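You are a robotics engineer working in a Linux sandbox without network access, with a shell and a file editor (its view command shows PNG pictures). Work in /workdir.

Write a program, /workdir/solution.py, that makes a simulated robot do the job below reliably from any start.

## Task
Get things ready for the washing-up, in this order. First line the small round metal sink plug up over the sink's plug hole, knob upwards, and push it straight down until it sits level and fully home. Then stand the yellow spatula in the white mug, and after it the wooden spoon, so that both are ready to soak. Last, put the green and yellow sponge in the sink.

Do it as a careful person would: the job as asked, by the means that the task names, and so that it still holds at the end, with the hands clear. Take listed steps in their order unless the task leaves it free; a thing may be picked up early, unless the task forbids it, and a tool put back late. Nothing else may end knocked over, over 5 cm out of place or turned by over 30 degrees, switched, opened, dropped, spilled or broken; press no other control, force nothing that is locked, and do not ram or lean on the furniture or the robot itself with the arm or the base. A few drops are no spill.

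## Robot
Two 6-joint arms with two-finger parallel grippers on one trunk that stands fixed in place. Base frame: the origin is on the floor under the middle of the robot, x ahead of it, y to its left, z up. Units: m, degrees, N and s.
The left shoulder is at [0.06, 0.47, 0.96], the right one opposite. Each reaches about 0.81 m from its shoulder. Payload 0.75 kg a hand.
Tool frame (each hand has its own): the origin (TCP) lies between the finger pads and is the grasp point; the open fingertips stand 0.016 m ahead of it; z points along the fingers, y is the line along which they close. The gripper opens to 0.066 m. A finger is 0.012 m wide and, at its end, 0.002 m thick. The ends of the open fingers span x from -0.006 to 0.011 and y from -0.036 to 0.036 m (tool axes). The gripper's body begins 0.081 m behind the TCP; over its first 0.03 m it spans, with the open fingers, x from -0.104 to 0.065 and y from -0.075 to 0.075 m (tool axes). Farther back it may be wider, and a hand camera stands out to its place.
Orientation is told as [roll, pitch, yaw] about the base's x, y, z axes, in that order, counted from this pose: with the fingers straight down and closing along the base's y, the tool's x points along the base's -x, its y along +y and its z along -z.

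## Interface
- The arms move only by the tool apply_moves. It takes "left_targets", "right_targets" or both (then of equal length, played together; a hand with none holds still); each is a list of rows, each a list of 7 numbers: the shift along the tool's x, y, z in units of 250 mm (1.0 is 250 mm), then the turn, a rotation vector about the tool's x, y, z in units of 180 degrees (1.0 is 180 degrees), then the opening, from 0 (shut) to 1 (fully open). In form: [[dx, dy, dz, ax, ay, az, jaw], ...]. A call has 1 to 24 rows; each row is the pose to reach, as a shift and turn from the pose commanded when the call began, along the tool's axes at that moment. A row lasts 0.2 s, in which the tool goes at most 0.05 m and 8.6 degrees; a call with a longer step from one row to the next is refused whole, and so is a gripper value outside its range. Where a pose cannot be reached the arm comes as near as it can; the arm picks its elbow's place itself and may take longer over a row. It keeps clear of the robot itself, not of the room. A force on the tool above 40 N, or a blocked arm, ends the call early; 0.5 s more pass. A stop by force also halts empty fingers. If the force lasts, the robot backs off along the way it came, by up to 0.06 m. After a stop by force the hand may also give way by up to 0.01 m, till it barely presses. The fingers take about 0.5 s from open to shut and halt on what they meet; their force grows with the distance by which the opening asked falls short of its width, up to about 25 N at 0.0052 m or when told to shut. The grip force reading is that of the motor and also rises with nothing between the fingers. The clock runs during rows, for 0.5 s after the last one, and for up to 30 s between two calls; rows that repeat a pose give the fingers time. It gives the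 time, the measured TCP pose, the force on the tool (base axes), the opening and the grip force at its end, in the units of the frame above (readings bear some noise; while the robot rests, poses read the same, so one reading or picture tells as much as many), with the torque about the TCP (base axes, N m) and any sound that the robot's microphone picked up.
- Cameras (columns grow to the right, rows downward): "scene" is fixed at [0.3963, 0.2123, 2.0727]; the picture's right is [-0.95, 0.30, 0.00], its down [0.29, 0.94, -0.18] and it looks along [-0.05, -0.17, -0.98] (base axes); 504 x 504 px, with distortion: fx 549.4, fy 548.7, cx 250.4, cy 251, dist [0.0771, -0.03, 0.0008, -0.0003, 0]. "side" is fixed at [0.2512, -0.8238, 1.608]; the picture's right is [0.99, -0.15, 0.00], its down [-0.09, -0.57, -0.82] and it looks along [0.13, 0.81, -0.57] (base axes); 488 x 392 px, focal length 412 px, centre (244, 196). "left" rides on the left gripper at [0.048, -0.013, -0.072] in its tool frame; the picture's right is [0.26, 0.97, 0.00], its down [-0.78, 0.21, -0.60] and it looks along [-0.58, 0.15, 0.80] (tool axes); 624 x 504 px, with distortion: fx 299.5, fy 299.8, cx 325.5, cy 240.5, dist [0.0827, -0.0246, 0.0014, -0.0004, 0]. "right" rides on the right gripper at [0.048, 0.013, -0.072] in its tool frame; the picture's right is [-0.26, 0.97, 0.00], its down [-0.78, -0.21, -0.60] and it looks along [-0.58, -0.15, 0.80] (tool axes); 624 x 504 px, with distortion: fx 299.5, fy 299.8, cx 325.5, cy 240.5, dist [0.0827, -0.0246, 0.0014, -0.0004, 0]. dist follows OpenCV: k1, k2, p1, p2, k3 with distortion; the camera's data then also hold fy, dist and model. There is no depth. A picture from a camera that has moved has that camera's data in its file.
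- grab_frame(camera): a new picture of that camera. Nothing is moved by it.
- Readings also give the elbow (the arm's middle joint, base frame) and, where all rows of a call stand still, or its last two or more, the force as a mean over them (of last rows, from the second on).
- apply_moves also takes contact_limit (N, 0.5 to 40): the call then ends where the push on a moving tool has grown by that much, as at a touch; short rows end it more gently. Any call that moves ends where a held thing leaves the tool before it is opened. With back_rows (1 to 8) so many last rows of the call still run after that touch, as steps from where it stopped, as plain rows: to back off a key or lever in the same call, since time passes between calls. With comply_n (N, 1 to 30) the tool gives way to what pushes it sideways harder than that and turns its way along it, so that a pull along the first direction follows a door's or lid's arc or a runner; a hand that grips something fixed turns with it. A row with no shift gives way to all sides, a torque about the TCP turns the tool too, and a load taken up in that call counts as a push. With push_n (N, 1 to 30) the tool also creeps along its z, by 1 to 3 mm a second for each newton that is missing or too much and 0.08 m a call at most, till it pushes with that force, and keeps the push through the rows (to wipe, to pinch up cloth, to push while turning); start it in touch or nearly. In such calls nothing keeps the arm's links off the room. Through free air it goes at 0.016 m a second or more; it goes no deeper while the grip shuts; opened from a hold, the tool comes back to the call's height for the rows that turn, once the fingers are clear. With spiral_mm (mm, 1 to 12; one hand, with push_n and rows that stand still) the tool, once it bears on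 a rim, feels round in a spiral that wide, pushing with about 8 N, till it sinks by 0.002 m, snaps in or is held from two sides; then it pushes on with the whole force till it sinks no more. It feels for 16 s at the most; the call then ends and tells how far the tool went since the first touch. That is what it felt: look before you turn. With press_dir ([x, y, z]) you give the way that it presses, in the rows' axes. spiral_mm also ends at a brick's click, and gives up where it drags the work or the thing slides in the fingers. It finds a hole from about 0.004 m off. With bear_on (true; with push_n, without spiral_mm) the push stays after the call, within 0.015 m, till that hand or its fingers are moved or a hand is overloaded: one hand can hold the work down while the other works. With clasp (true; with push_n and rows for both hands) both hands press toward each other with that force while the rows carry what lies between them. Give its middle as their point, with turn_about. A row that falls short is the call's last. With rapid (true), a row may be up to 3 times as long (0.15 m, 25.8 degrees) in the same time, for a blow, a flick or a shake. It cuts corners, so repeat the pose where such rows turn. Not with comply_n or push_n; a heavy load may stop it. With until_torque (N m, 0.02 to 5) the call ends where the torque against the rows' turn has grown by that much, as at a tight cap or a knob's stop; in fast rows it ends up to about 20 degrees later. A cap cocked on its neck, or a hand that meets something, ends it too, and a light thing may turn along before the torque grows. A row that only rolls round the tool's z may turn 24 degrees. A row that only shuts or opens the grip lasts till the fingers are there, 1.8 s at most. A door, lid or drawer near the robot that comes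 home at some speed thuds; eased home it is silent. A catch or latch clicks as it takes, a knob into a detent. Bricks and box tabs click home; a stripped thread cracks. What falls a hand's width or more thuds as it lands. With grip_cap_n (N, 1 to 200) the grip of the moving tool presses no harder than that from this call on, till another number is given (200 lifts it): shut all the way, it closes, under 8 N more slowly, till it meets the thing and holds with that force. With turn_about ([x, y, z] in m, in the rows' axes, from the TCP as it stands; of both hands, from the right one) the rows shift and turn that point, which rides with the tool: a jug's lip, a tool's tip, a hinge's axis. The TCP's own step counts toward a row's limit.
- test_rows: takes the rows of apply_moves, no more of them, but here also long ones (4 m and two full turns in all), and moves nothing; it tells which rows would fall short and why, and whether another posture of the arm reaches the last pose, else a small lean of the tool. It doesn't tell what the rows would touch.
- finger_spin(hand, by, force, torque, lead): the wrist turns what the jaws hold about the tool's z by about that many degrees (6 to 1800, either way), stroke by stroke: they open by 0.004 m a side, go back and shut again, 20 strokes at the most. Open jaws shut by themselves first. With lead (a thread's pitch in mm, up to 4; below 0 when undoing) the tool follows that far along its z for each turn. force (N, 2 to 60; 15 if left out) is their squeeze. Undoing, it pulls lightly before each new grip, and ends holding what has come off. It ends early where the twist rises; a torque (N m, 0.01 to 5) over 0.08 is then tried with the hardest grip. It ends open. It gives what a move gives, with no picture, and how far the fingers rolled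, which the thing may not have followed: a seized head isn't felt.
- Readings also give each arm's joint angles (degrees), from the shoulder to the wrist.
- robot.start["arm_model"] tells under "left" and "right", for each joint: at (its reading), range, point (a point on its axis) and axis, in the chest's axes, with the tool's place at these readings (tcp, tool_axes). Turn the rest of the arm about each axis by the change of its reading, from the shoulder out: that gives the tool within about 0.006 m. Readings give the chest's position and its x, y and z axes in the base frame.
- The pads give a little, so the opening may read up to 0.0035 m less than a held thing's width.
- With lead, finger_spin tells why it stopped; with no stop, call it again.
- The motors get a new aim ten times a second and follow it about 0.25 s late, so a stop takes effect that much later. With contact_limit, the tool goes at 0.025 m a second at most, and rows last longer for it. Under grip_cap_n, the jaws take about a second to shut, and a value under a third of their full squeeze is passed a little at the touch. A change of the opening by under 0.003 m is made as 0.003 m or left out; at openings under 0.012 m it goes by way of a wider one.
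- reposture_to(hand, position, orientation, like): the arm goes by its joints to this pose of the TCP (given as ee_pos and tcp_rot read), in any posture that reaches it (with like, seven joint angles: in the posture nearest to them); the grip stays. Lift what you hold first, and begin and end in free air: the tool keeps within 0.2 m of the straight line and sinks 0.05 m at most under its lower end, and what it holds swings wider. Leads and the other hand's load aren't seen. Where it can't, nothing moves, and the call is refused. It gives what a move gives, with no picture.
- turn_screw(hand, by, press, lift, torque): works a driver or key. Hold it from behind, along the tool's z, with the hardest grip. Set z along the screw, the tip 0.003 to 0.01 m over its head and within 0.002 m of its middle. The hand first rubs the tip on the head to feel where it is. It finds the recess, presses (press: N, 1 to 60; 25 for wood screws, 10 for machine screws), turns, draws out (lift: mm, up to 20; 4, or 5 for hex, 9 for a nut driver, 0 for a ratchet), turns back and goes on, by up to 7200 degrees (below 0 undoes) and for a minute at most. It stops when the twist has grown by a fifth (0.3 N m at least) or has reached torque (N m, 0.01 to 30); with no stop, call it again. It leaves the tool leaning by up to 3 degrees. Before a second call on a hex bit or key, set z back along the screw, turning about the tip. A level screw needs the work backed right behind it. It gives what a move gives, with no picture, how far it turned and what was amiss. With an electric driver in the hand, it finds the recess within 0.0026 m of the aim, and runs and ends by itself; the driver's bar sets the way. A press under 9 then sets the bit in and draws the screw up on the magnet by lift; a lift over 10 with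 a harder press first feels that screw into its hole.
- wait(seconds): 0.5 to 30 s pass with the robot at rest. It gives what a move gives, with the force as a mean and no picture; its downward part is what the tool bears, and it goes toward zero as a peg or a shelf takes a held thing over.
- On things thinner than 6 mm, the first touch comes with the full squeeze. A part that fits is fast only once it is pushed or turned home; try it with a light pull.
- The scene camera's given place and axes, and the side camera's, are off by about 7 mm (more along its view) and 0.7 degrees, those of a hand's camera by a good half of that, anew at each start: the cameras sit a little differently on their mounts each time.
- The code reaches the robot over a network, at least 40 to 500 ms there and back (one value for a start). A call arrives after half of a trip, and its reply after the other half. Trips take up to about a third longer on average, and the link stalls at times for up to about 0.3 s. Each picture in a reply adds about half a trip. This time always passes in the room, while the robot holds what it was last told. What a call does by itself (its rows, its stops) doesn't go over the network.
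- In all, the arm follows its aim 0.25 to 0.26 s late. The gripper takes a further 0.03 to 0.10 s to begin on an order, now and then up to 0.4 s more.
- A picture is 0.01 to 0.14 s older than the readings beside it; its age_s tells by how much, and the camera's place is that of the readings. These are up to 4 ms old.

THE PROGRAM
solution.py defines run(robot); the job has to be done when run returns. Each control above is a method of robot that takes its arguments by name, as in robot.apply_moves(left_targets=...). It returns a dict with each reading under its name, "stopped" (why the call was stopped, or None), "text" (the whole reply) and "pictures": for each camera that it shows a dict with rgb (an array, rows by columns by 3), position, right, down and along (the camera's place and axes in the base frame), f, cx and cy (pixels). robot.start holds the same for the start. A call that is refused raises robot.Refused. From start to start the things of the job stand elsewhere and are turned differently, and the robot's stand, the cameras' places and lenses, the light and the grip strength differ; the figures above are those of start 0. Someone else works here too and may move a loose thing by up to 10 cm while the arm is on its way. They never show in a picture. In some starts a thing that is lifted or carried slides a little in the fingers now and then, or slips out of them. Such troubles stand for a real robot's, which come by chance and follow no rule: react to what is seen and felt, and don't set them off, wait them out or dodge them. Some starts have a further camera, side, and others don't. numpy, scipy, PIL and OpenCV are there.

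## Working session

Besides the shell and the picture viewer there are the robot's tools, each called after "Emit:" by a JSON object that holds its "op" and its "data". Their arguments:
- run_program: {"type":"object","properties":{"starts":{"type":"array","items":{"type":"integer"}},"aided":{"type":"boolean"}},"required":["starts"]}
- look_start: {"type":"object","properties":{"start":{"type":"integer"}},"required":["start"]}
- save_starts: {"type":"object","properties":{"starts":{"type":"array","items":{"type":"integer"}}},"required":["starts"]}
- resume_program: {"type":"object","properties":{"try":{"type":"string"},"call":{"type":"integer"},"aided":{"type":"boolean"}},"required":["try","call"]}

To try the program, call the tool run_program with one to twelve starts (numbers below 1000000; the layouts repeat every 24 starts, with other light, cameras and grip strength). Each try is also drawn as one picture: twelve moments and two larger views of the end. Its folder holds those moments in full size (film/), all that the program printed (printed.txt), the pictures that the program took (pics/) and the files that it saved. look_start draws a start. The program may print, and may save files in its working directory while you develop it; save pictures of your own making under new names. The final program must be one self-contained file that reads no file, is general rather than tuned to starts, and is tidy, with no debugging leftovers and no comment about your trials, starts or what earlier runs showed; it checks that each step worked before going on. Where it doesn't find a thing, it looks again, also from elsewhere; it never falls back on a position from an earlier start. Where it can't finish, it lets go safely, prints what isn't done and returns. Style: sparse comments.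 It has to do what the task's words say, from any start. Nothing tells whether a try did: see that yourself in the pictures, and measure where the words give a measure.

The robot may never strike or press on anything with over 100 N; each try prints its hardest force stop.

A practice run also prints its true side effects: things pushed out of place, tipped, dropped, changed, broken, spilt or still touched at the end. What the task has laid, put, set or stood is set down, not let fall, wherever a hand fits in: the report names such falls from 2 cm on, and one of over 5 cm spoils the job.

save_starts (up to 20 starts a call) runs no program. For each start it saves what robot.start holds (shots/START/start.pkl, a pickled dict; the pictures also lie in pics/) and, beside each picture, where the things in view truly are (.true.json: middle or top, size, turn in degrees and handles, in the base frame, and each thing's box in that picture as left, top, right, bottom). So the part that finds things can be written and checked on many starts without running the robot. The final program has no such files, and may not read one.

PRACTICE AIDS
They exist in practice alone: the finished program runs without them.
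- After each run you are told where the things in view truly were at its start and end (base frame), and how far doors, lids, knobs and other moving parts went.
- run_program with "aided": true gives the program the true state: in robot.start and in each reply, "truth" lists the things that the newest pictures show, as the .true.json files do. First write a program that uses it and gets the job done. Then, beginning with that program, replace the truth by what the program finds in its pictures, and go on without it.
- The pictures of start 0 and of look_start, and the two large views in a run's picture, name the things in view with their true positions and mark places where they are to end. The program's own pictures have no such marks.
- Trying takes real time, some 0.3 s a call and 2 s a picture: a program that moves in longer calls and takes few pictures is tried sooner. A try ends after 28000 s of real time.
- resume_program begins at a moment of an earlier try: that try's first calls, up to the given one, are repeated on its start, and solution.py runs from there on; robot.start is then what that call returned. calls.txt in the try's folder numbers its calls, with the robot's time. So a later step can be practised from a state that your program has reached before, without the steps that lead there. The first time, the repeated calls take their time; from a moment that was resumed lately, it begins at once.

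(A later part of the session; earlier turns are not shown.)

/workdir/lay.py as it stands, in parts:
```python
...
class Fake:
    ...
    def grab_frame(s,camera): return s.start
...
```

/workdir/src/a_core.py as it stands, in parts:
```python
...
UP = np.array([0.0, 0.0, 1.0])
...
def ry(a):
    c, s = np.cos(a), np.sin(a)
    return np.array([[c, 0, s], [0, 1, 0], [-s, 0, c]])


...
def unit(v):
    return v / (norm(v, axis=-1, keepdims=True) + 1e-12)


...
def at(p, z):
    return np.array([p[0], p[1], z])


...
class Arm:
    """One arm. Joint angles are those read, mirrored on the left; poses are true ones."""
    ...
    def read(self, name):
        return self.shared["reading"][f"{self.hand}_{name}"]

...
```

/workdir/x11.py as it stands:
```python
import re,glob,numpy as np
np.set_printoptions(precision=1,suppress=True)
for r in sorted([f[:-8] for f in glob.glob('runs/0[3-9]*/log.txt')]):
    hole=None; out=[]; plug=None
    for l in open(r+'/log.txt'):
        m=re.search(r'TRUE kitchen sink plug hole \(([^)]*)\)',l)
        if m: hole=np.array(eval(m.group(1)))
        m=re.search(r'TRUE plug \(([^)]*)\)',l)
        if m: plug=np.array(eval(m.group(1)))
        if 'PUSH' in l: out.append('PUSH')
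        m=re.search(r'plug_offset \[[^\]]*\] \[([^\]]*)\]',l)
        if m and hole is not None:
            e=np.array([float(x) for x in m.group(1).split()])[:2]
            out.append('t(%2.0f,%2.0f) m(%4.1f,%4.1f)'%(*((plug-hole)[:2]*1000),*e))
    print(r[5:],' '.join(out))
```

Emit:
{"op": "run_program", "data": {"starts": [40,41,42,43,44,45,46,47], "aided": true}}

```text
start 40: the program ran to its end; ended at 295 s after 164 calls; force stops 0; side effects: none; picture: runs/033_start40/film.png
truly, at the start (base frame, m): plug middle [0.321, -0.029, 0.923], turned 117.0 degrees; kitchen sink plug hole top [0.623, -0.11, 0.74], turned -90.0 degrees; spatula middle [0.421, 0.286, 0.913], turned 87.0 degrees; mug middle [0.52, 0.254, 0.957], turned 82.0 degrees; wooden spoon middle [0.301, 0.234, 0.918], turned -89.0 degrees; sponge middle [0.326, -0.227, 0.926]; sink bowl inside top [0.593, -0.11, 0.74], turned -90.0 degrees; milk pan middle [0.414, -0.732, 1.007], turned 160.0 degrees; kettle switch middle [0.573, 0.313, 0.948], turned to 0.0 degrees (shut 0.0, open 14.0)
truly, at the end (base frame, m): plug middle [0.624, -0.108, 0.753], turned 91.0 degrees; kitchen sink plug hole top [0.623, -0.11, 0.74], turned -90.0 degrees; spatula middle [0.553, 0.232, 1.013], turned -7.0 degrees; mug middle [0.52, 0.254, 0.957], turned 82.0 degrees; wooden spoon middle [0.472, 0.24, 1.061], turned -5.0 degrees; sponge middle [0.502, -0.068, 0.756]; sink bowl inside top [0.593, -0.11, 0.74], turned -90.0 degrees; milk pan middle [0.414, -0.732, 1.007], turned 160.0 degrees; kettle switch middle [0.573, 0.313, 0.948], turned to 0.0 degrees (shut 0.0, open 14.0)
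truly, parts that move: kettle switch turns from 0 (shut) to 14 (open) degrees: 0 at the start, 0 to 0 on the way, 0 at the end; top kitchen unit drawer slides from 0 (shut) to 475 (open) mm: 0 at the start, 0 to 0 on the way, 0 at the end; tap spout turns from 0 (shut) to 60 (open) degrees: 0 at the start, 0 to 0 on the way, 0 at the end; tap lever turns from 0 (shut) to 40 (open) degrees: 0 at the start, 0 to 0 on the way, 0 at the end; second kitchen unit drawer slides from 0 (shut) to 475 (open) mm: 0 at the start, 0 to 0 on the way, 0 at the end; kitchen unit sink cupboard door turns from 0 (shut) to 94 (open) degrees: 0 at the start, 0 to 0 on the way, 0 at the end; kettle lid turns from 0 (shut) to 82 (open) degrees: -0 at the start, -0 to -0 on the way, -0 at the end; wall cupboard light button slides from 0 (shut) to 2 (open) mm: -0 at the start, -0 to -0 on the way, -0 at the end
All done.

start 41: the program ran to its end; ended at 268 s after 170 calls; force stops 0; side effects: none; picture: runs/033_start41/film.png
truly, at the start (base frame, m): plug middle [0.266, -0.176, 0.923], turned 42.0 degrees; kitchen sink plug hole top [0.573, -0.261, 0.74], turned -90.0 degrees; spatula middle [0.372, 0.242, 0.913], turned 89.0 degrees; mug middle [0.407, 0.042, 0.957], turned 3.0 degrees; wooden spoon middle [0.28, 0.1, 0.918], turned -90.0 degrees; sponge middle [0.265, -0.34, 0.926]; sink bowl inside top [0.543, -0.261, 0.74], turned -90.0 degrees; tap spout middle [0.7, -0.261, 1.182], turned to 0.0 degrees (shut 0.0, open 60.0); kettle lid middle [0.621, 0.214, 1.125], turned to -0.0 degrees (shut 0.0, open 82.0); kettle switch middle [0.523, 0.162, 0.948], turned to 0.0 degrees (shut 0.0, open 14.0)
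truly, at the end (base frame, m): plug middle [0.575, -0.263, 0.753], turned 10.0 degrees; kitchen sink plug hole top [0.573, -0.261, 0.74], turned -90.0 degrees; spatula middle [0.418, 0.022, 1.012], turned -33.0 degrees; mug middle [0.407, 0.042, 0.957], turned 3.0 degrees; wooden spoon middle [0.35, 0.065, 1.062], turned -34.0 degrees; sponge middle [0.453, -0.194, 0.756]; sink bowl inside top [0.543, -0.261, 0.74], turned -90.0 degrees; milk pan middle [0.364, -0.882, 1.007], turned 160.0 degrees
truly, parts that move: tap spout turns from 0 (shut) to 60 (open) degrees: 0 at the start, 0 to 0 on the way, 0 at the end; kettle lid turns from 0 (shut) to 82 (open) degrees: -0 at the start, -0 to -0 on the way, -0 at the end; kettle switch turns from 0 (shut) to 14 (open) degrees: 0 at the start, 0 to 0 on the way, 0 at the end; top kitchen unit drawer slides from 0 (shut) to 475 (open) mm: 0 at the start, 0 to 0 on the way, 0 at the end; tap lever turns from 0 (shut) to 40 (open) degrees: 0 at the start, 0 to 0 on the way, 0 at the end; second kitchen unit drawer slides from 0 (shut) to 475 (open) mm: 0 at the start, 0 to 0 on the way, 0 at the end; kitchen unit sink cupboard door turns from 0 (shut) to 94 (open) degrees: 0 at the start, 0 to 0 on the way, 0 at the end
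All done.

start 42: the program ran to its end; ended at 326 s after 185 calls; force stops 0; side effects: none; picture: runs/033_start42/film.png
truly, at the start (base frame, m): plug middle [0.312, -0.144, 0.923], turned -120.0 degrees; kitchen sink plug hole top [0.623, -0.21, 0.74], turned -90.0 degrees; spatula middle [0.4, 0.268, 0.913], turned -90.0 degrees; mug middle [0.501, 0.289, 0.957], turned -70.0 degrees; wooden spoon middle [0.33, 0.15, 0.918], turned -90.0 degrees; sponge middle [0.314, -0.279, 0.926]; sink bowl inside top [0.593, -0.21, 0.74], turned -90.0 degrees; kettle lid middle [0.671, 0.265, 1.125], turned to -0.0 degrees (shut 0.0, open 82.0); kettle switch middle [0.573, 0.213, 0.948], turned to 0.0 degrees (shut 0.0, open 14.0); milk pan middle [0.414, -0.832, 1.007], turned 160.0 degrees
truly, at the end (base frame, m): plug middle [0.623, -0.211, 0.753], turned -149.0 degrees; kitchen sink plug hole top [0.623, -0.21, 0.74], turned -90.0 degrees; spatula middle [0.53, 0.305, 1.012], turned -2.0 degrees; mug middle [0.501, 0.289, 0.957], turned -70.0 degrees; wooden spoon middle [0.448, 0.306, 1.062], turned -2.0 degrees; sponge middle [0.519, -0.143, 0.756]; sink bowl inside top [0.593, -0.21, 0.74], turned -90.0 degrees; milk pan middle [0.414, -0.832, 1.007], turned 160.0 degrees
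truly, parts that move: kettle lid turns from 0 (shut) to 82 (open) degrees: -0 at the start, -0 to -0 on the way, -0 at the end; kettle switch turns from 0 (shut) to 14 (open) degrees: 0 at the start, 0 to 0 on the way, 0 at the end; top kitchen unit drawer slides from 0 (shut) to 475 (open) mm: 0 at the start, 0 to 0 on the way, 0 at the end; tap spout turns from 0 (shut) to 60 (open) degrees: 0 at the start, 0 to 0 on the way, 0 at the end; tap lever turns from 0 (shut) to 40 (open) degrees: 0 at the start, 0 to 0 on the way, 0 at the end; second kitchen unit drawer slides from 0 (shut) to 475 (open) mm: 0 at the start, 0 to 0 on the way, 0 at the end; kitchen unit sink cupboard door turns from 0 (shut) to 94 (open) degrees: 0 at the start, 0 to 0 on the way, 0 at the end; wall cupboard light button slides from 0 (shut) to 2 (open) mm: -0 at the start, -0 to -0 on the way, -0 at the end
All done.

start 43: the program ran to its end; ended at 460 s after 256 calls; force stops 0; side effects: none; picture: runs/033_start43/film.png
truly, at the start (base frame, m): plug middle [0.391, -0.117, 0.925], turned -180.0 degrees; kitchen sink plug hole top [0.673, -0.16, 0.74], turned -90.0 degrees; spatula middle [0.45, 0.318, 0.913], turned -90.0 degrees; mug middle [0.546, 0.303, 0.957], turned -173.0 degrees; wooden spoon middle [0.383, 0.145, 0.918], turned -93.0 degrees; sponge middle [0.379, -0.307, 0.93]; sink bowl inside top [0.643, -0.16, 0.74], turned -90.0 degrees
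truly, at the end (base frame, m): plug middle [0.672, -0.16, 0.753], turned 135.0 degrees; kitchen sink plug hole top [0.673, -0.16, 0.74], turned -90.0 degrees; spatula middle [0.598, 0.305, 1.01], turned -1.0 degrees; mug middle [0.546, 0.303, 0.957], turned -173.0 degrees; wooden spoon middle [0.528, 0.299, 1.065], turned 11.0 degrees; sponge middle [0.596, -0.069, 0.756]; sink bowl inside top [0.643, -0.16, 0.74], turned -90.0 degrees; milk pan middle [0.464, -0.782, 1.007], turned 160.0 degrees
truly, parts that move: kettle switch turns from 0 (shut) to 14 (open) degrees: 0 at the start, 0 to 0 on the way, 0 at the end; top kitchen unit drawer slides from 0 (shut) to 475 (open) mm: 0 at the start, 0 to 0 on the way, 0 at the end; tap spout turns from 0 (shut) to 60 (open) degrees: 0 at the start, 0 to 0 on the way, 0 at the end; tap lever turns from 0 (shut) to 40 (open) degrees: 0 at the start, 0 to 0 on the way, 0 at the end; second kitchen unit drawer slides from 0 (shut) to 475 (open) mm: 0 at the start, 0 to 0 on the way, 0 at the end; kitchen unit sink cupboard door turns from 0 (shut) to 94 (open) degrees: 0 at the start, 0 to 0 on the way, 0 at the end; kettle lid turns from 0 (shut) to 82 (open) degrees: -0 at the start, -0 to -0 on the way, -0 at the end; third kitchen unit drawer slides from 0 (shut) to 475 (open) mm: 0 at the start, 0 to 0 on the way, 0 at the end
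All done.

start 44: the program ran to its end; ended at 305 s after 186 calls; force stops 0; side effects: none; picture: runs/033_start44/film.png
truly, at the start (base frame, m): plug middle [0.27, -0.064, 0.923], turned 3.0 degrees; kitchen sink plug hole top [0.573, -0.161, 0.74], turned -90.0 degrees; spatula middle [0.389, 0.42, 0.913], turned -175.0 degrees; mug middle [0.469, 0.097, 0.957], turned -64.0 degrees; wooden spoon middle [0.333, 0.177, 0.919], turned 84.0 degrees; sponge middle [0.273, -0.241, 0.926]; sink bowl inside top [0.543, -0.161, 0.74], turned -90.0 degrees; kettle switch middle [0.524, 0.262, 0.948], turned to 0.0 degrees (shut 0.0, open 14.0); kettle lid middle [0.621, 0.314, 1.125], turned to -0.0 degrees (shut 0.0, open 82.0); tap spout middle [0.7, -0.161, 1.182], turned to 0.0 degrees (shut 0.0, open 60.0); kettle middle [0.62, 0.286, 1.024], turned -90.0 degrees
truly, at the end (base frame, m): plug middle [0.576, -0.16, 0.753], turned -29.0 degrees; kitchen sink plug hole top [0.573, -0.161, 0.74], turned -90.0 degrees; spatula middle [0.494, 0.101, 1.013], turned -20.0 degrees; mug middle [0.469, 0.097, 0.957], turned -64.0 degrees; wooden spoon middle [0.415, 0.128, 1.061], turned -21.0 degrees; sponge middle [0.471, -0.094, 0.756]; sink bowl inside top [0.543, -0.161, 0.74], turned -90.0 degrees; milk pan middle [0.364, -0.782, 1.007], turned 160.0 degrees; kettle switch middle [0.524, 0.262, 0.948], turned to 0.0 degrees (shut 0.0, open 14.0); kettle lid middle [0.621, 0.314, 1.125], turned to -0.0 degrees (shut 0.0, open 82.0)
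truly, parts that move: kettle switch turns from 0 (shut) to 14 (open) degrees: 0 at the start, 0 to 0 on the way, 0 at the end; kettle lid turns from 0 (shut) to 82 (open) degrees: -0 at the start, -0 to -0 on the way, -0 at the end; tap spout turns from 0 (shut) to 60 (open) degrees: 0 at the start, 0 to 0 on the way, 0 at the end; top kitchen unit drawer slides from 0 (shut) to 475 (open) mm: 0 at the start, 0 to 0 on the way, 0 at the end; tap lever turns from 0 (shut) to 40 (open) degrees: 0 at the start, 0 to 0 on the way, 0 at the end; second kitchen unit drawer slides from 0 (shut) to 475 (open) mm: 0 at the start, 0 to 0 on the way, 0 at the end; kitchen unit sink cupboard door turns from 0 (shut) to 94 (open) degrees: 0 at the start, 0 to 0 on the way, 0 at the end
All done.

start 45: the program ran to its end; ended at 332 s after 171 calls; force stops 0; side effects: none; picture: runs/033_start45/film.png
truly, at the start (base frame, m): plug middle [0.287, -0.16, 0.925], turned 168.0 degrees; kitchen sink plug hole top [0.573, -0.26, 0.74], turned -90.0 degrees; spatula middle [0.35, 0.218, 0.913], turned -90.0 degrees; mug middle [0.459, 0.116, 0.957], turned 74.0 degrees; wooden spoon middle [0.272, 0.137, 0.918], turned -88.0 degrees; sponge middle [0.273, -0.359, 0.926]; sink bowl inside top [0.543, -0.26, 0.74], turned -90.0 degrees; tap spout middle [0.7, -0.26, 1.182], turned to 0.0 degrees (shut 0.0, open 60.0); kettle lid middle [0.621, 0.215, 1.125], turned to -0.0 degrees (shut 0.0, open 82.0)
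truly, at the end (base frame, m): plug middle [0.572, -0.259, 0.753], turned 135.0 degrees; kitchen sink plug hole top [0.573, -0.26, 0.74], turned -90.0 degrees; spatula middle [0.488, 0.09, 1.012], turned -15.0 degrees; mug middle [0.459, 0.116, 0.957], turned 74.0 degrees; wooden spoon middle [0.409, 0.107, 1.062], turned -11.0 degrees; sponge middle [0.469, -0.195, 0.756]; sink bowl inside top [0.543, -0.26, 0.74], turned -90.0 degrees; milk pan middle [0.364, -0.882, 1.007], turned 160.0 degrees
truly, parts that move: tap spout turns from 0 (shut) to 60 (open) degrees: 0 at the start, 0 to 0 on the way, 0 at the end; kettle lid turns from 0 (shut) to 82 (open) degrees: -0 at the start, -0 to -0 on the way, -0 at the end; kettle switch turns from 0 (shut) to 14 (open) degrees: 0 at the start, 0 to 0 on the way, 0 at the end; top kitchen unit drawer slides from 0 (shut) to 475 (open) mm: 0 at the start, 0 to 0 on the way, 0 at the end; tap lever turns from 0 (shut) to 40 (open) degrees: 0 at the start, 0 to 0 on the way, 0 at the end; second kitchen unit drawer slides from 0 (shut) to 475 (open) mm: 0 at the start, 0 to 0 on the way, 0 at the end; kitchen unit sink cupboard door turns from 0 (shut) to 94 (open) degrees: 0 at the start, 0 to 0 on the way, 0 at the end
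All done.

start 46: the program ran to its end; ended at 297 s after 173 calls; force stops 0; side effects: none; picture: runs/033_start46/film.png
truly, at the start (base frame, m): plug middle [0.262, -0.099, 0.923], turned 17.0 degrees; kitchen sink plug hole top [0.573, -0.21, 0.74], turned -90.0 degrees; spatula middle [0.423, 0.251, 0.913], turned 42.0 degrees; mug middle [0.417, 0.07, 0.957], turned 107.0 degrees; wooden spoon middle [0.258, 0.153, 0.918], turned -91.0 degrees; sponge middle [0.268, -0.259, 0.927]; sink bowl inside top [0.543, -0.21, 0.74], turned -90.0 degrees; kettle lid middle [0.621, 0.265, 1.125], turned to -0.0 degrees (shut 0.0, open 82.0); tap spout middle [0.7, -0.21, 1.182], turned to 0.0 degrees (shut 0.0, open 60.0); kettle switch middle [0.523, 0.213, 0.948], turned to 0.0 degrees (shut 0.0, open 14.0); kettle middle [0.62, 0.237, 1.024], turned -90.0 degrees
truly, at the end (base frame, m): plug middle [0.577, -0.21, 0.753], turned -17.0 degrees; kitchen sink plug hole top [0.573, -0.21, 0.74], turned -90.0 degrees; spatula middle [0.455, 0.047, 1.018], turned -9.0 degrees; mug middle [0.417, 0.07, 0.957], turned 107.0 degrees; wooden spoon middle [0.373, 0.076, 1.053], turned -25.0 degrees; sponge middle [0.465, -0.141, 0.756]; sink bowl inside top [0.543, -0.21, 0.74], turned -90.0 degrees; milk pan middle [0.364, -0.832, 1.007], turned 160.0 degrees; kettle switch middle [0.523, 0.213, 0.948], turned to 0.0 degrees (shut 0.0, open 14.0); kettle lid middle [0.621, 0.265, 1.125], turned to -0.0 degrees (shut 0.0, open 82.0)
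truly, parts that move: kettle lid turns from 0 (shut) to 82 (open) degrees: -0 at the start, -0 to -0 on the way, -0 at the end; tap spout turns from 0 (shut) to 60 (open) degrees: 0 at the start, 0 to 0 on the way, 0 at the end; kettle switch turns from 0 (shut) to 14 (open) degrees: 0 at the start, 0 to 0 on the way, 0 at the end; tap lever turns from 0 (shut) to 40 (open) degrees: 0 at the start, 0 to 0 on the way, 0 at the end; second kitchen unit drawer slides from 0 (shut) to 475 (open) mm: 0 at the start, 0 to 0 on the way, 0 at the end; kitchen unit sink cupboard door turns from 0 (shut) to 94 (open) degrees: 0 at the start, 0 to 0 on the way, 0 at the end; top kitchen unit drawer slides from 0 (shut) to 475 (open) mm: 0 at the start, 0 to 0 on the way, 0 at the end; wall cupboard light button slides from 0 (shut) to 2 (open) mm: -0 at the start, -0 to -0 on the way, -0 at the end
All done.

start 47: the program ran to its end; ended at 338 s after 180 calls; force stops 0; side effects: none; picture: runs/033_start47/film.png
truly, at the start (base frame, m): plug middle [0.323, -0.215, 0.923], turned 25.0 degrees; kitchen sink plug hole top [0.623, -0.21, 0.74], turned -90.0 degrees; spatula middle [0.37, 0.27, 0.913], turned -99.0 degrees; mug middle [0.48, 0.318, 0.957], turned 66.0 degrees; wooden spoon middle [0.406, 0.078, 0.918], turned 176.0 degrees; sponge middle [0.33, -0.396, 0.926]; sink bowl inside top [0.593, -0.21, 0.74], turned -90.0 degrees; kettle lid middle [0.671, 0.265, 1.125], turned to -0.0 degrees (shut 0.0, open 82.0); kettle switch middle [0.573, 0.213, 0.948], turned to 0.0 degrees (shut 0.0, open 14.0)
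truly, at the end (base frame, m): plug middle [0.622, -0.21, 0.753], turned -21.0 degrees; kitchen sink plug hole top [0.623, -0.21, 0.74], turned -90.0 degrees; spatula middle [0.508, 0.304, 1.01], turned 2.0 degrees; mug middle [0.48, 0.318, 0.957], turned 66.0 degrees; wooden spoon middle [0.433, 0.299, 1.064], turned 5.0 degrees; sponge middle [0.506, -0.145, 0.756]; sink bowl inside top [0.593, -0.21, 0.74], turned -90.0 degrees; milk pan middle [0.414, -0.832, 1.007], turned 160.0 degrees
truly, parts that move: kettle lid turns from 0 (shut) to 82 (open) degrees: -0 at the start, -0 to -0 on the way, -0 at the end; kettle switch turns from 0 (shut) to 14 (open) degrees: 0 at the start, 0 to 0 on the way, 0 at the end; top kitchen unit drawer slides from 0 (shut) to 475 (open) mm: 0 at the start, 0 to 0 on the way, 0 at the end; tap spout turns from 0 (shut) to 60 (open) degrees: 0 at the start, 0 to 0 on the way, 0 at the end; tap lever turns from 0 (shut) to 40 (open) degrees: 0 at the start, 0 to 0 on the way, 0 at the end; second kitchen unit drawer slides from 0 (shut) to 475 (open) mm: 0 at the start, 0 to 0 on the way, 0 at the end; kitchen unit sink cupboard door turns from 0 (shut) to 94 (open) degrees: 0 at the start, 0 to 0 on the way, 0 at the end; wall cupboard light button slides from 0 (shut) to 2 (open) mm: -0 at the start, -0 to -0 on the way, -0 at the end
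All done.
```

```bash
cd /workdir && python3 x11.py | grep ^033; for s in 40 41 42 43 44 45 46 47; do echo "== $s"; grep -E "pressF|plug_offset|STOP|FAILED" runs/033_start$s/log.txt | cut -c1-140 | head -20; done; grep -l -E "push_n|spiral" src/exp*.py
```

```text
033_start40 t(-1, 1) m(-1.9, 1.2) PUSH t( 1, 2) m(-1.4, 1.0)
033_start41 t( 1,-2) m( 1.5,-1.3) PUSH t( 2,-2) m( 0.7,-1.9)
033_start42 t(-1,-1) m(-3.4,-0.5) t( 3,-1) m( 3.2, 0.2) t( 0,-1) m(-0.7,-0.2) PUSH t( 0,-1) m(-0.8,-1.7)
033_start43 t( 7, 2) m( 3.8, 2.7) t( 5,-1) m( 2.3, 1.1) PUSH t( 5, 0) m( 5.0, 0.3) t( 8, 2) m( 6.9, 0.7) t( 4, 3) m( 2.9, 2.3) t( 4, 2) m( 2.6, 0.7) t( 4, 2) m( 2.5, 0.9) PUSH t( 4, 2) m( 3.6, 3.2) t(-1, 1) m( 1.6, 2.6) t(-1, 0) m(-1.5,-0.3) PUSH t(-1, 0) m(-0.3, 1.0)
033_start44 t( 1, 0) m(-0.3,-0.7) PUSH t( 3, 1) m( 0.6,-0.8)
033_start45 t(-2, 1) m(-2.5, 0.4) PUSH t(-1, 1) m(-0.5, 1.9)
033_start46 t( 0,-2) m( 1.6,-1.3) PUSH t( 4, 0) m( 3.1,-1.0)
033_start47 t(-2, 0) m(-3.2,-0.3) t( 0,-1) m(-1.6,-0.6) PUSH t(-1, 0) m(-0.6,-0.6)
== 40
   spot => FAILED
   plug_offset [ 0.632  -0.1078  0.7419] [-1.9  1.2  0. ]
      pressF [-15.7, -10.5, 21.9]
      pressF [-2.1, -1.4, -4.2]
   plug_offset [ 0.6314 -0.1084  0.7426] [-1.4  1.   0. ]
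   spot => FAILED
== 41
   plug_offset [ 0.5627 -0.2566  0.7444] [ 1.5 -1.3  0. ]
      pressF [-16.4, -7.4, 21.9]
      pressF [6.5, 2.2, -4.4]
   plug_offset [ 0.5625 -0.2567  0.7452] [ 0.7 -1.9  0. ]
   spot => FAILED
   spot => FAILED
== 42
   spot => FAILED
   plug_offset [ 0.6229 -0.2136  0.7398] [-3.4 -0.5  0. ]
   plug_offset [ 0.6228 -0.2138  0.7402] [3.2 0.2 0. ]
   plug_offset [ 0.6227 -0.2139  0.74  ] [-0.7 -0.2  0. ]
      pressF [-5.4, -2.4, 19.0]
      pressF [-5.1, -4.0, -6.5]
   plug_offset [ 0.6227 -0.2142  0.7412] [-0.8 -1.7  0. ]
   confirm => FAILED
   spot => FAILED
   pick => FAILED
   spot => FAILED
== 43
   plug_offset [ 0.6762 -0.1695  0.7397] [3.8 2.7 0. ]
   plug_offset [ 0.6766 -0.1698  0.7394] [2.3 1.1 0. ]
      pressF [-12.5, -7.6, 21.6]
      pressF [2.7, 1.2, -3.8]
   plug_offset [ 0.672  -0.1697  0.7423] [5.  0.3 0. ]
   plug_offset [ 0.673  -0.1691  0.7412] [6.9 0.7 0. ]
   plug_offset [ 0.6727 -0.1692  0.7412] [2.9 2.3 0. ]
   plug_offset [ 0.6727 -0.1691  0.7413] [2.6 0.7 0. ]
   plug_offset [ 0.6729 -0.1691  0.7415] [2.5 0.9 0. ]
      pressF [7.2, 2.8, 17.9]
      pressF [12.7, 6.9, -6.2]
   plug_offset [ 0.672  -0.1695  0.7426] [3.6 3.2 0. ]
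  STOP right 171.3 stopped in row 5 (right hand): the held thing left the tool; the commanded pose is now the measured one
   seat => FAILED
   spot => FAILED
   plug_offset [ 0.6725 -0.1692  0.7411] [1.6 2.6 0. ]
   plug_offset [ 0.6723 -0.1692  0.7411] [-1.5 -0.3  0. ]
      pressF [-8.5, -5.1, 18.9]
      pressF [-0.4, 0.8, -4.0]
   plug_offset [ 0.6718 -0.1698  0.7421] [-0.3  1.   0. ]
== 44
   plug_offset [ 0.5787 -0.161   0.7434] [-0.3 -0.7  0. ]
      pressF [-10.6, -6.3, 19.9]
      pressF [25.6, 15.4, -6.0]
   plug_offset [ 0.5785 -0.161   0.7451] [ 0.6 -0.8  0. ]
   spot => FAILED
  STOP left 186.3 stopped in row 6 (left hand): the held thing left the tool; the commanded pose is now the measured one
   pick => FAILED
   spot => FAILED
== 45
   plug_offset [ 0.5652 -0.2588  0.7408] [-2.5  0.4  0. ]
      pressF [-2.2, -1.2, 23.4]
      pressF [14.7, 5.3, -5.0]
   plug_offset [ 0.5649 -0.2591  0.7423] [-0.5  1.9  0. ]
   spot => FAILED
== 46
   plug_offset [ 0.5552 -0.1925  0.7456] [ 1.6 -1.3  0. ]
      pressF [8.5, 3.4, 21.0]
      pressF [11.5, 5.5, -5.6]
   plug_offset [ 0.5549 -0.1923  0.746 ] [ 3.1 -1.   0. ]
   spot => FAILED
   spot => FAILED
== 47
  STOP right 66.3 stopped in row 5 (right hand): the held thing left the tool; the commanded pose is now the measured one
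   seat => FAILED
   spot => FAILED
   spot => FAILED
   plug_offset [ 0.6243 -0.2088  0.7403] [-3.2 -0.3  0. ]
   plug_offset [ 0.6242 -0.2089  0.7403] [-1.6 -0.6  0. ]
      pressF [-7.3, -2.4, 19.0]
      pressF [-3.2, -1.4, -8.1]
   plug_offset [ 0.624  -0.209   0.7421] [-0.6 -0.6  0. ]
src/exp4.py
src/exp5.py
src/exp7.py
```

View /workdir/runs/033_start46/film.png

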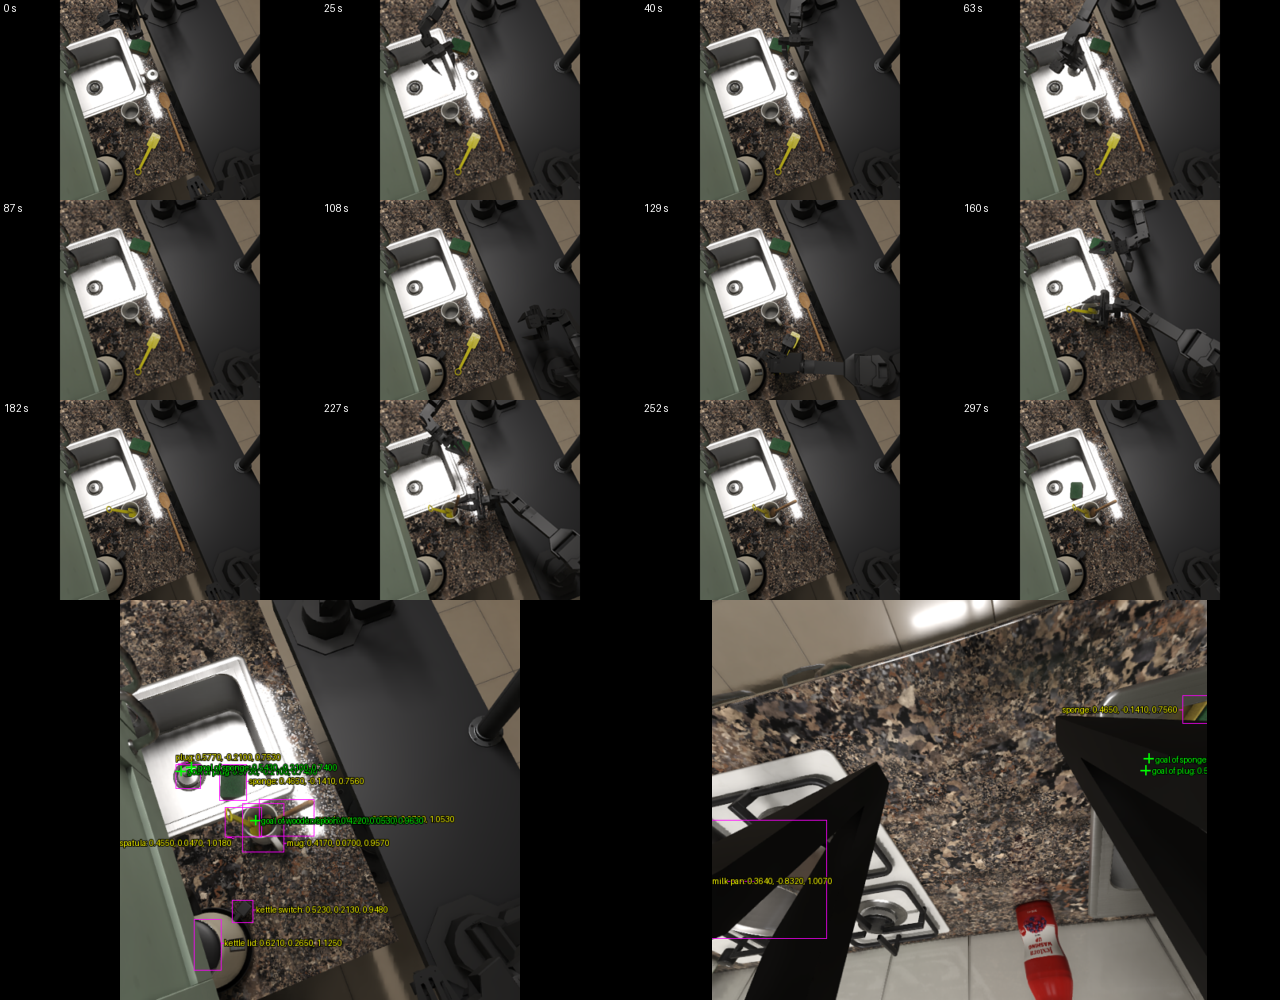

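```bash
cd /workdir && cat src/exp4.py | head -40; echo ------; cat src/exp5.py; echo -----; cat src/exp7.py; ls runs | head -40
```

```text
def run(robot):
    W=Work(robot); W.begin(); R=W.right; W.calibrate(R,4)
    hole=W.room.hole; PAD=np.array([0.0027,0,0.008])
    for tilt in range(12,50,2):
        Rh=aim(bearing(hole-R.shoulder),rad(tilt)); q=R.solve(hole+0.022*UP-Rh@PAD,Rh)
        if q[2]>rad(52): break
    log('tilt',tilt,'clear',W.gauge(R,0.02)(q))
    for k in range(2):
        p=W.places[PLUG][0]; Rg=aim(bearing(p-R.shoulder),rad(tilt)); g=p+0.022*UP-Rg@PAD
        W.travel(R,g+[0,0,(0.11,0.055)[k]]-Rg[:,2]*(0.08,0.02)[k],Rg,tol=0.003); v=W.look(R,fix=k==0); W.spot(PLUG,v,p,slack=0.003)
    p=W.places[PLUG][0]; g=p+0.022*UP-Rg@PAD
    R.go(g+0.012*UP,Rg,tol=0.0012); R.go(g,Rg,tol=0.001,pace=0.5); v=W.look(R,False)
    R.grip(0); W.look(R,False); R.go(g+0.05*UP,Rg,pace=0.5); v=W.look(R,False)
    tp,tR=R.pose(); inh=Rg.T@(p-g); log('refine in hand',PLUG.refine(v,tp+tR@inh,0,0.003)[0]-(tp+tR@inh))
    R.load=np.array([np.r_[inh,0.03]])
    g=hole-Rh@inh; side=Rh[:,1]; back=-heading(bearing(hole-R.shoulder))
    for off in (0.05*UP+0.07*back,0.03*UP+0.075*side+0.02*back,0.03*UP-0.075*side+0.02*back):
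        W.travel(R,g+off,Rh,tol=0.003); v=W.look(R,False); sc,h,_=HOLE.search(v,Grid(hole-0.08,hole+0.08,0.0015),FLOOR); h=HOLE.refine(v,h,0,0.004)[0]
        c=PLUG.refine(v,v.tool_p+v.tool_R@inh,0,0.003)[0]; inh=v.tool_R.T@(c-v.tool_p); log('in hand',inh*1000)
    g=h-Rh@inh
    R.go(g+0.02*UP,Rh,tol=0.001); W.look(R,False); R.go(g+0.008*UP,Rh,tol=0.001,pace=0.4); W.look(R,False)
    for n in (4,10,18,26):
        d=R.pose()[1].T@-UP
        R.call('apply_moves',right_targets=[[0]*7]*8,push_n=n,press_dir=[float(x) for x in d]); log('push',n,(R.pose()[0]-g)*1000,R.read('contact_force'),R.read('width'))
        v=W.look(R,False); c=PLUG.refine(v,v.tool_p+v.tool_R@inh,0,0.003)[0]; log('in hand',v.tool_R.T@(c-v.tool_p)*1000, 'vs hole',(c-h)*1000)
    R.lead=np.zeros(6); R.grip(1); R.load=np.zeros((0,4)); W.look(R,False)
    for off in (0.04*UP+0.02*back,0.09*UP+0.05*back):
        R.go(g+off,Rh); v=W.look(R,False); log('plug vs hole',(PLUG.refine(v,h,0,0.005)[0]-h)*1000)
    W.park(R); W.overview()
------
def run(robot):
    W=Work(robot); W.begin(); R=W.right; W.calibrate(R,4)
    hole=W.room.hole; PAD=np.array([0.0027,0,0.008])
    for tilt in range(12,50,2):
        Rh=aim(bearing(hole-R.shoulder),rad(tilt)); q=R.solve(hole+0.022*UP-Rh@PAD,Rh)
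        if q[2]>rad(52): break
    log('tilt',tilt,'clear',W.gauge(R,0.02)(q))
    for k in range(2):
        p=W.places[PLUG][0]; Rg=aim(bearing(p-R.shoulder),rad(tilt)); g=p+0.022*UP-Rg@PAD
        W.travel(R,g+[0,0,(0.11,0.055)[k]]-Rg[:,2]*(0.08,0.02)[k],Rg,tol=0.003); v=W.look(R,fix=k==0); W.spot(PLUG,v,p,slack=0.003)
    p=W.places[PLUG][0]; g=p+0.022*UP-Rg@PAD
    R.go(g+0.012*UP,Rg,tol=0.0012); R.go(g,Rg,tol=0.001,pace=0.5); v=W.look(R,False)
    R.grip(0); W.look(R,False); R.go(g+0.05*UP,Rg,pace=0.5); v=W.look(R,False)
    tp,tR=R.pose(); inh=Rg.T@(p-g); log('refine in hand',PLUG.refine(v,tp+tR@inh,0,0.003)[0]-(tp+tR@inh))
    R.load=np.array([np.r_[inh,0.03]])
    g=hole-Rh@inh; side=Rh[:,1]; back=-heading(bearing(hole-R.shoulder))
    def tr():
        r=robot.grab_frame(camera='right'); T={t['name']:t for t in r['truth']}; 
        return T
    HT=np.array([t for t in robot.start['truth'] if 'hole' in t['name']][0]['top'])
    for off in (0.05*UP+0.085*side+0.03*back,):
        W.travel(R,g+off,Rh,tol=0.003); v=W.look(R,False); sc,h,_=HOLE.search(v,Grid(hole-0.08,hole+0.08,0.0015),FLOOR); h=HOLE.refine(v,h,0,0.004)[0]
        c=PLUG.refine(v,v.tool_p+v.tool_R@inh,0,0.003)[0]; inh=v.tool_R.T@(c-v.tool_p); log('in hand',inh*1000)
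    g=h-Rh@inh
    def off(tag):
        t=tr()['plug']; d=np.array(t['centre'])-HT; log(tag,'TRUE',d*1000,'tilt',t['tilt'],'tcp',(R.pose()[0]-g)*1000,'F',R.read('contact_force'),'w',R.read('width')); return d
    R.go(g+0.012*UP,Rh,tol=0.0015); d=off('hover'); 
    p=R.pose()[0]; g2=at(p-d,g[2]); R.go(g2+0.004*UP,Rh,tol=0.001); off('low')
    for k in range(7):
        d=off('press %d'%k); dirn=unit(-UP+0.27*back); Rn=R.pose()[1]; step=Rn.T@(0.004*dirn-0.7*at(d,0))/0.25
        R.call('apply_moves',right_targets=[[*map(float,step*t),0,0,0,0] for t in (0.3,0.6,1,1)])
    off('pressed'); R.call('wait',seconds=2); off('pressed'); W.look(R,False)
    step=Rn.T@(-0.02*dirn)/0.25; R.call('apply_moves',right_targets=[[*map(float,step*t),0,0,0,0] for t in (0.3,0.6,1,1)]); off('eased')
    for k in range(4):
        step=Rn.T@(0.004*side)/0.25; R.call('apply_moves',right_targets=[[*map(float,step*t),0,0,0,0] for t in (0.3,0.6,1,1)]); off('side')
    for k in range(4):
        step=Rn.T@(0.004*UP)/0.25; R.call('apply_moves',right_targets=[[*map(float,step*t),0,0,0,0] for t in (0.3,0.6,1,1)]); off('up')
    R.go(g2+0.01*UP,Rh,tol=0.001); R.go(g2,Rh,tol=0.001); off('again')
    d=R.pose()[1].T@-UP
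    R.call('apply_moves',right_targets=[[0]*7]*4,push_n=15,spiral_mm=5,press_dir=[float(x) for x in d]); off('spiral')
    R.grip(1); off('open')
-----
def run(robot):
    sh={'reading':robot.start}
    R=Arm.__new__(Arm); R.robot,R.hand,R.shared=robot,'right',sh
    HT=np.array([0.573,-0.21,0.74]); back=-unit(at(HT-[0.06,-0.47,0],0))
    def axes(): return Rotation.from_euler('xyz',R.read('tcp_rot'),degrees=True).as_matrix()@ry(np.pi)
    def off(tag):
        t={t['name']:t for t in robot.grab_frame(camera='right')['truth']}['plug']; d=np.array(t['centre'])-HT; log(tag,'TRUE',d*1000,'tilt',t['tilt'],'tcp',R.read('ee_pos'),'F',R.read('contact_force'),'w',R.read('width')); return d
    def shift(v): s=axes().T@v/0.25; R.call('apply_moves',right_targets=[[*map(float,s*t),0,0,0,0] for t in (0.5,1,1)])
    R.call('wait',seconds=0.5); off('start')
    for n in (4,12,20,26,30):
        R.call('apply_moves',right_targets=[[0]*7]*10,push_n=n,press_dir=[float(x) for x in axes().T@unit(-UP+0.2*back)]); d=off('push %d'%n)
        if norm(d[:2])>0.001: shift(-at(d,0)); off(' shifted')
    for k in range(5): shift(0.01*UP); off('up')
003_start0
004_start1
004_start2
004_start3
004_start4
005_start8
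006_start0
007_start3
008_start3
009_start3
010_start2
011_start2
012_start2
013_start2
014_start2
015_start2
016_start2
017_start2
018_start2
019_start2
020_start2
021_start2
022_start2
023_start2
024_start1
024_start19
024_start23
024_start8
025_start0
025_start19
025_start23
025_start4
025_start5
025_start6
025_start7
025_start9
026_start19
027_start19
028_start19
029_start10
```

```bash
cd /workdir && for r in 010 011 012 013 014 015 016; do echo "== $r"; grep -h -E "^(push|press|spiral|open|up|start| shifted|eased|again|side)" runs/${r}_start2/log.txt runs/${r}_start2/printed.txt 2>/dev/null | cut -c1-150 | head -24; done
```

```text
== 010
== 011
== 012
== 013
== 014
== 015
up w 0.0498 f 0.0 ([0.321, -0.265, 0.943], 0.975) [ 0.3237 -0.2717  0.9687]
open w 0.0657 f 0.1 ([0.321, -0.265, 0.943], 0.975) [ 0.3232 -0.2714  0.9286]
up w 0.0399 f 0.1 ([0.321, -0.265, 0.943], 0.975) [ 0.3241 -0.2718  0.9689]
open w 0.0657 f 0.1 ([0.321, -0.265, 0.943], 0.975) [ 0.3234 -0.2709  0.9284]
up w 0.03 f 1.4 ([0.323, -0.267, 0.982], 1.015) [ 0.3236 -0.2723  0.9682]
open w 0.066 f 0.0 ([0.32, -0.266, 0.943], 0.975) [ 0.322  -0.2714  0.9286]
== 016
```

```bash
cd /workdir && grep -l -E "^push|^press|^spiral" runs/*/log.txt runs/*/printed.txt 2>/dev/null | head; for f in $(grep -l -E "^push|^press|^spiral" runs/00*/log.txt runs/01*/log.txt 2>/dev/null); do echo "== $f"; grep -h -E "^(push|press|spiral|open|up |start| shifted|eased|again|side|plug vs)" $f | cut -c1-150 | head -24; done
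```

```text
runs/006_start0/log.txt
runs/007_start3/log.txt
runs/009_start3/log.txt
== runs/006_start0/log.txt
push 4 [ 0.9458  0.2205 -1.35  ] [-23.6, -12.1, 8.4] 0.0196
push 10 [ 1.801   0.562  -1.2794] [-15.9, -7.5, 12.5] 0.0196
push 18 [ 3.4246  1.5881 -1.6771] [-20.7, -10.0, 19.4] 0.0196
push 26 [ 6.1367  2.7492 -4.5049] [13.9, 6.3, -0.7] 0.0194
plug vs hole [-0.1161 -1.7524  5.6523]
plug vs hole [-0.6225 -2.2622  8.7   ]
== runs/007_start3/log.txt
press 0 TRUE [-1.  1. 19.] tilt 1 tcp [0.5393 1.1772 3.8839] F [-1.2, -0.1, -7.9] w 0.019
press 1 TRUE [ 1.  2. 21.] tilt 1 tcp [2.5959 1.7575 5.7126] F [-0.4, -0.1, -4.6] w 0.019
press 2 TRUE [ 1.  2. 19.] tilt 1 tcp [3.113  2.0038 4.3386] F [20.9, 11.8, -6.4] w 0.019
press 3 TRUE [ 2.  0. 18.] tilt 1 tcp [3.482  0.3414 3.0743] F [17.9, 10.9, -4.7] w 0.019
press 4 TRUE [ 0. -1. 14.] tilt 1 tcp [ 2.0814 -0.7472 -0.1693] F [18.1, 10.2, -6.3] w 0.019
press 5 TRUE [ 0. -1. 14.] tilt 1 tcp [ 1.8403 -1.0019 -0.8379] F [19.9, 11.1, -3.5] w 0.019
press 6 TRUE [ 0. -1. 13.] tilt 0 tcp [ 1.9544 -1.0839 -1.2019] F [16.6, 9.1, 0.1] w 0.019
pressed TRUE [ 0. -1. 13.] tilt 0 tcp [ 2.1397 -0.9706 -1.1766] F [14.9, 7.6, 0.7] w 0.019
pressed TRUE [ 0. -1. 13.] tilt 0 tcp [ 2.1514 -0.9155 -1.1843] F [11.0, 5.2, -0.5] w 0.019
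eased TRUE [ 0. -1. 20.] tilt 1 tcp [ 1.5897 -1.2713  5.2075] F [-8.4, -5.2, -4.9] w 0.019
side TRUE [ 0.  3. 23.] tilt 1 tcp [1.6585 3.0677 7.8198] F [3.2, 0.4, -3.8] w 0.019
side TRUE [-2.  7. 23.] tilt 1 tcp [-0.1379  7.3989  8.2957] F [0.7, -1.3, -1.5] w 0.019
side TRUE [-4. 11. 24.] tilt 1 tcp [-1.8302 10.9356  8.5501] F [9.9, 3.7, -3.5] w 0.019
side TRUE [-5. 13. 24.] tilt 1 tcp [-3.2866 13.3367  8.8921] F [-0.5, -1.5, -2.5] w 0.019
up TRUE [-6. 14. 24.] tilt 1 tcp [-4.2111 14.2487  8.9885] F [7.5, 4.1, -5.2] w 0.019
up TRUE [-7. 13. 24.] tilt 1 tcp [-5.3758 13.7595  9.079 ] F [2.9, 0.6, -6.9] w 0.019
up TRUE [-9. 14. 25.] tilt 2 tcp [-6.6753 14.1686  9.6197] F [11.7, 7.4, -9.6] w 0.019
up TRUE [-10.  13.  28.] tilt 2 tcp [-7.6695 13.8733 12.8716] F [5.3, 3.6, -8.9] w 0.019
again TRUE [ 2.  1. 19.] tilt 1 tcp [3.8399 1.7389 3.914 ] F [-20.4, -11.0, 3.1] w 0.019
spiral TRUE [-1. -2. 13.] tilt 0 tcp [ 1.3607 -1.1384 -4.1389] F [-0.2, 1.7, 15.9] w 0.019
open TRUE [ 0. -3. 14.] tilt 0 tcp [-3.1164  5.4285 -6.6724] F [-5.7, 3.2, 11.4] w 0.065
== runs/009_start3/log.txt
start TRUE [ 2.  2. 19.] tilt 1 tcp [0.576, -0.2028, 0.7747] F [-17.9, -11.4, 1.9] w 0.019
push 4 TRUE [ 4.  3. 13.] tilt 0 tcp [0.5779, -0.2012, 0.7687] F [-6.4, -3.7, 8.3] w 0.019
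 shifted TRUE [ 4.  3. 13.] tilt 0 tcp [0.5771, -0.2015, 0.7687] F [22.2, 11.6, 4.9] w 0.019
push 12 TRUE [ 4.  3. 13.] tilt 0 tcp [0.5769, -0.2012, 0.7683] F [9.1, 4.2, 15.2] w 0.019
 shifted TRUE [ 3.  2. 13.] tilt 0 tcp [0.5757, -0.2011, 0.7684] F [21.9, 12.2, 9.9] w 0.019
push 20 TRUE [ 2.  2. 13.] tilt 0 tcp [0.5747, -0.2012, 0.7633] F [9.5, 5.2, 24.3] w 0.0186
 shifted TRUE [ 3.  2. 13.] tilt 0 tcp [0.5746, -0.2011, 0.7632] F [18.1, 9.7, 22.0] w 0.0186
push 26 TRUE [ 3.  2. 13.] tilt 0 tcp [0.5755, -0.2007, 0.7629] F [13.4, 7.7, 34.0] w 0.0186
 shifted TRUE [ 3.  2. 13.] tilt 0 tcp [0.5753, -0.2005, 0.763] F [21.5, 12.8, 27.9] w 0.0186
push 30 TRUE [ 3.  2. 13.] tilt 0 tcp [0.575, -0.2002, 0.7632] F [2.2, 1.9, 2.2] w 0.0186
 shifted TRUE [ 3.  2. 14.] tilt 1 tcp [0.5748, -0.2001, 0.7634] F [17.3, 9.5, 1.1] w 0.0186
up TRUE [ 1.  1. 14.] tilt 0 tcp [0.5725, -0.2016, 0.7632] F [17.8, 9.8, -6.2] w 0.0186
up TRUE [-3. -1. 16.] tilt 1 tcp [0.5692, -0.2037, 0.7658] F [14.4, 9.1, -9.5] w 0.0186
up TRUE [-3. -1. 27.] tilt 1 tcp [0.5697, -0.204, 0.7768] F [15.6, 8.6, -8.7] w 0.0186
up TRUE [-4. -1. 36.] tilt 1 tcp [0.5687, -0.2044, 0.786] F [12.8, 7.3, -9.5] w 0.0186
up TRUE [-4. -1. 46.] tilt 1 tcp [0.5678, -0.2048, 0.7956] F [10.1, 6.8, -7.7] w 0.0186
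```

```bash
cd /workdir && grep -n -B8 -A6 "pressF" runs/033_start47/log.txt | cut -c1-170 | head -40; grep -n "" runs/033_start47/calls.txt | sed -n 50,90p | cut -c1-120
```

```text
125-   plug_offset [ 0.6243 -0.2088  0.7403] [-3.2 -0.3  0. ]
126-    mv r 106.0 n 1 to [ 0.6265 -0.2078  0.777 ] err [ 0.2  0.1 -4.5] 0.7 q [25 57 54  0 53  2] F [-2 -1 -9] w 0.0192 
127-    mv r 107.9 n 1 to [ 0.6253 -0.2088  0.7695] err [-1.  -0.8 -1. ] 0.2 q [25 56 56 -1 50  2] F [12  5  3] w 0.0192 
128-      TRUE plug (0.623, -0.211, 0.754) -21.0 0
129-  view 14 right t 109.3  fixed False tcp [ 0.6253 -0.2087  0.7693] innov [ 0.   0.1 -0.2] [-0.  -0.   0.1]
130-   refine plug hole [ 0.6242 -0.2089  0.7403] 0 fits 0.93 seen 0.61
131-   match 0.46 [ 0.6226 -0.2095  0.7403] span 0.007
132-   plug_offset [ 0.6242 -0.2089  0.7403] [-1.6 -0.6  0. ]
133:      pressF [-7.3, -2.4, 19.0]
134:      pressF [-3.2, -1.4, -8.1]
135-   press PUSH at [ 0.6249 -0.2084  0.7693]
136-   grip right (0.04,) -> 0.0403 force 0.2
137-    mv r 118.3 n 4 to [ 0.6055 -0.2175  0.8374] err [0.4 0.  0.7] 0.6 q [25 45 64 -1 53  2] F [15  7 -6] w 0.0403 
138-   grip right (0.056,) -> 0.0563 force 0.0
139-   seat => True
140-      TRUE plug (0.622, -0.21, 0.753) -21.0 0
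50:50 98.0 s grab_frame
51:51 100.3 s apply_moves
52:52 102.2 s apply_moves
53:53 103.6 s wait
54:54 104.0 s grab_frame
55:55 106.0 s apply_moves
56:56 107.9 s apply_moves
57:57 109.3 s wait
58:58 109.6 s grab_frame
59:59 112.9 s apply_moves
60:60 114.8 s apply_moves
61:61 116.3 s apply_moves
62:62 118.3 s apply_moves
63:63 120.2 s apply_moves
64:64 121.5 s wait
65:65 121.9 s grab_frame
66:66 126.8 s apply_moves
67:67 129.7 s apply_moves
68:68 131.1 s wait
69:69 131.5 s grab_frame
70:70 136.5 s apply_moves
71:71 137.8 s wait
72:72 138.2 s grab_frame
73:73 142.7 s apply_moves
74:74 146.4 s apply_moves
75:75 147.7 s wait
76:76 148.1 s grab_frame
77:77 149.1 s grab_frame
78:78 150.0 s grab_frame
79:79 151.8 s apply_moves
80:80 155.7 s apply_moves
81:81 159.6 s apply_moves
82:82 160.9 s wait
83:83 161.3 s grab_frame
84:84 163.9 s apply_moves
85:85 165.4 s wait
86:86 165.8 s grab_frame
87:87 167.7 s apply_moves
88:88 169.2 s apply_moves
89:89 170.7 s apply_moves
90:90 171.9 s apply_moves
```

```bash
cd /workdir && cat > src/exp14.py <<'EOF'
def run(robot):
    sh={'reading':robot.start}
    R=Arm.__new__(Arm); R.robot,R.hand,R.shared=robot,'right',sh
    HT=np.array([0.623,-0.21,0.74]); back=-unit(at(HT-[0.06,-0.47,0],0))
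    def axes(): return Rotation.from_euler('xyz',R.read('tcp_rot'),degrees=True).as_matrix()@ry(np.pi)
    def call(**k):
        r=R.call('apply_moves',**k)
        for l in r['text'].split('\n'):
            if not l.startswith(('time','left','right','chest','truth')) and l.strip(): print('   |',l[:160])
    def off(tag):
        t={t['name']:t for t in robot.grab_frame(camera='right')['truth']}['plug']; d=np.array(t['centre'])-HT; print(tag,np.round(d*1000),'tilt',t['tilt'],'tcp',R.read('ee_pos'),'F',R.read('contact_force'),'w',R.read('width')); return d
    R.call('wait',seconds=0.5); off('start')
    for n in (12,22,30,30):
        call(right_targets=[[0]*7]*8,push_n=n,press_dir=[float(x) for x in axes().T@unit(-UP+0.1*back)]); d=off('push %d'%n)
    call(right_targets=[[0]*7]*4,push_n=30,spiral_mm=3,press_dir=[float(x) for x in axes().T@-UP]); d=off('spiral')
EOF
cat src/a_core.py src/exp14.py > solution.py
```

```text
(no output)
```

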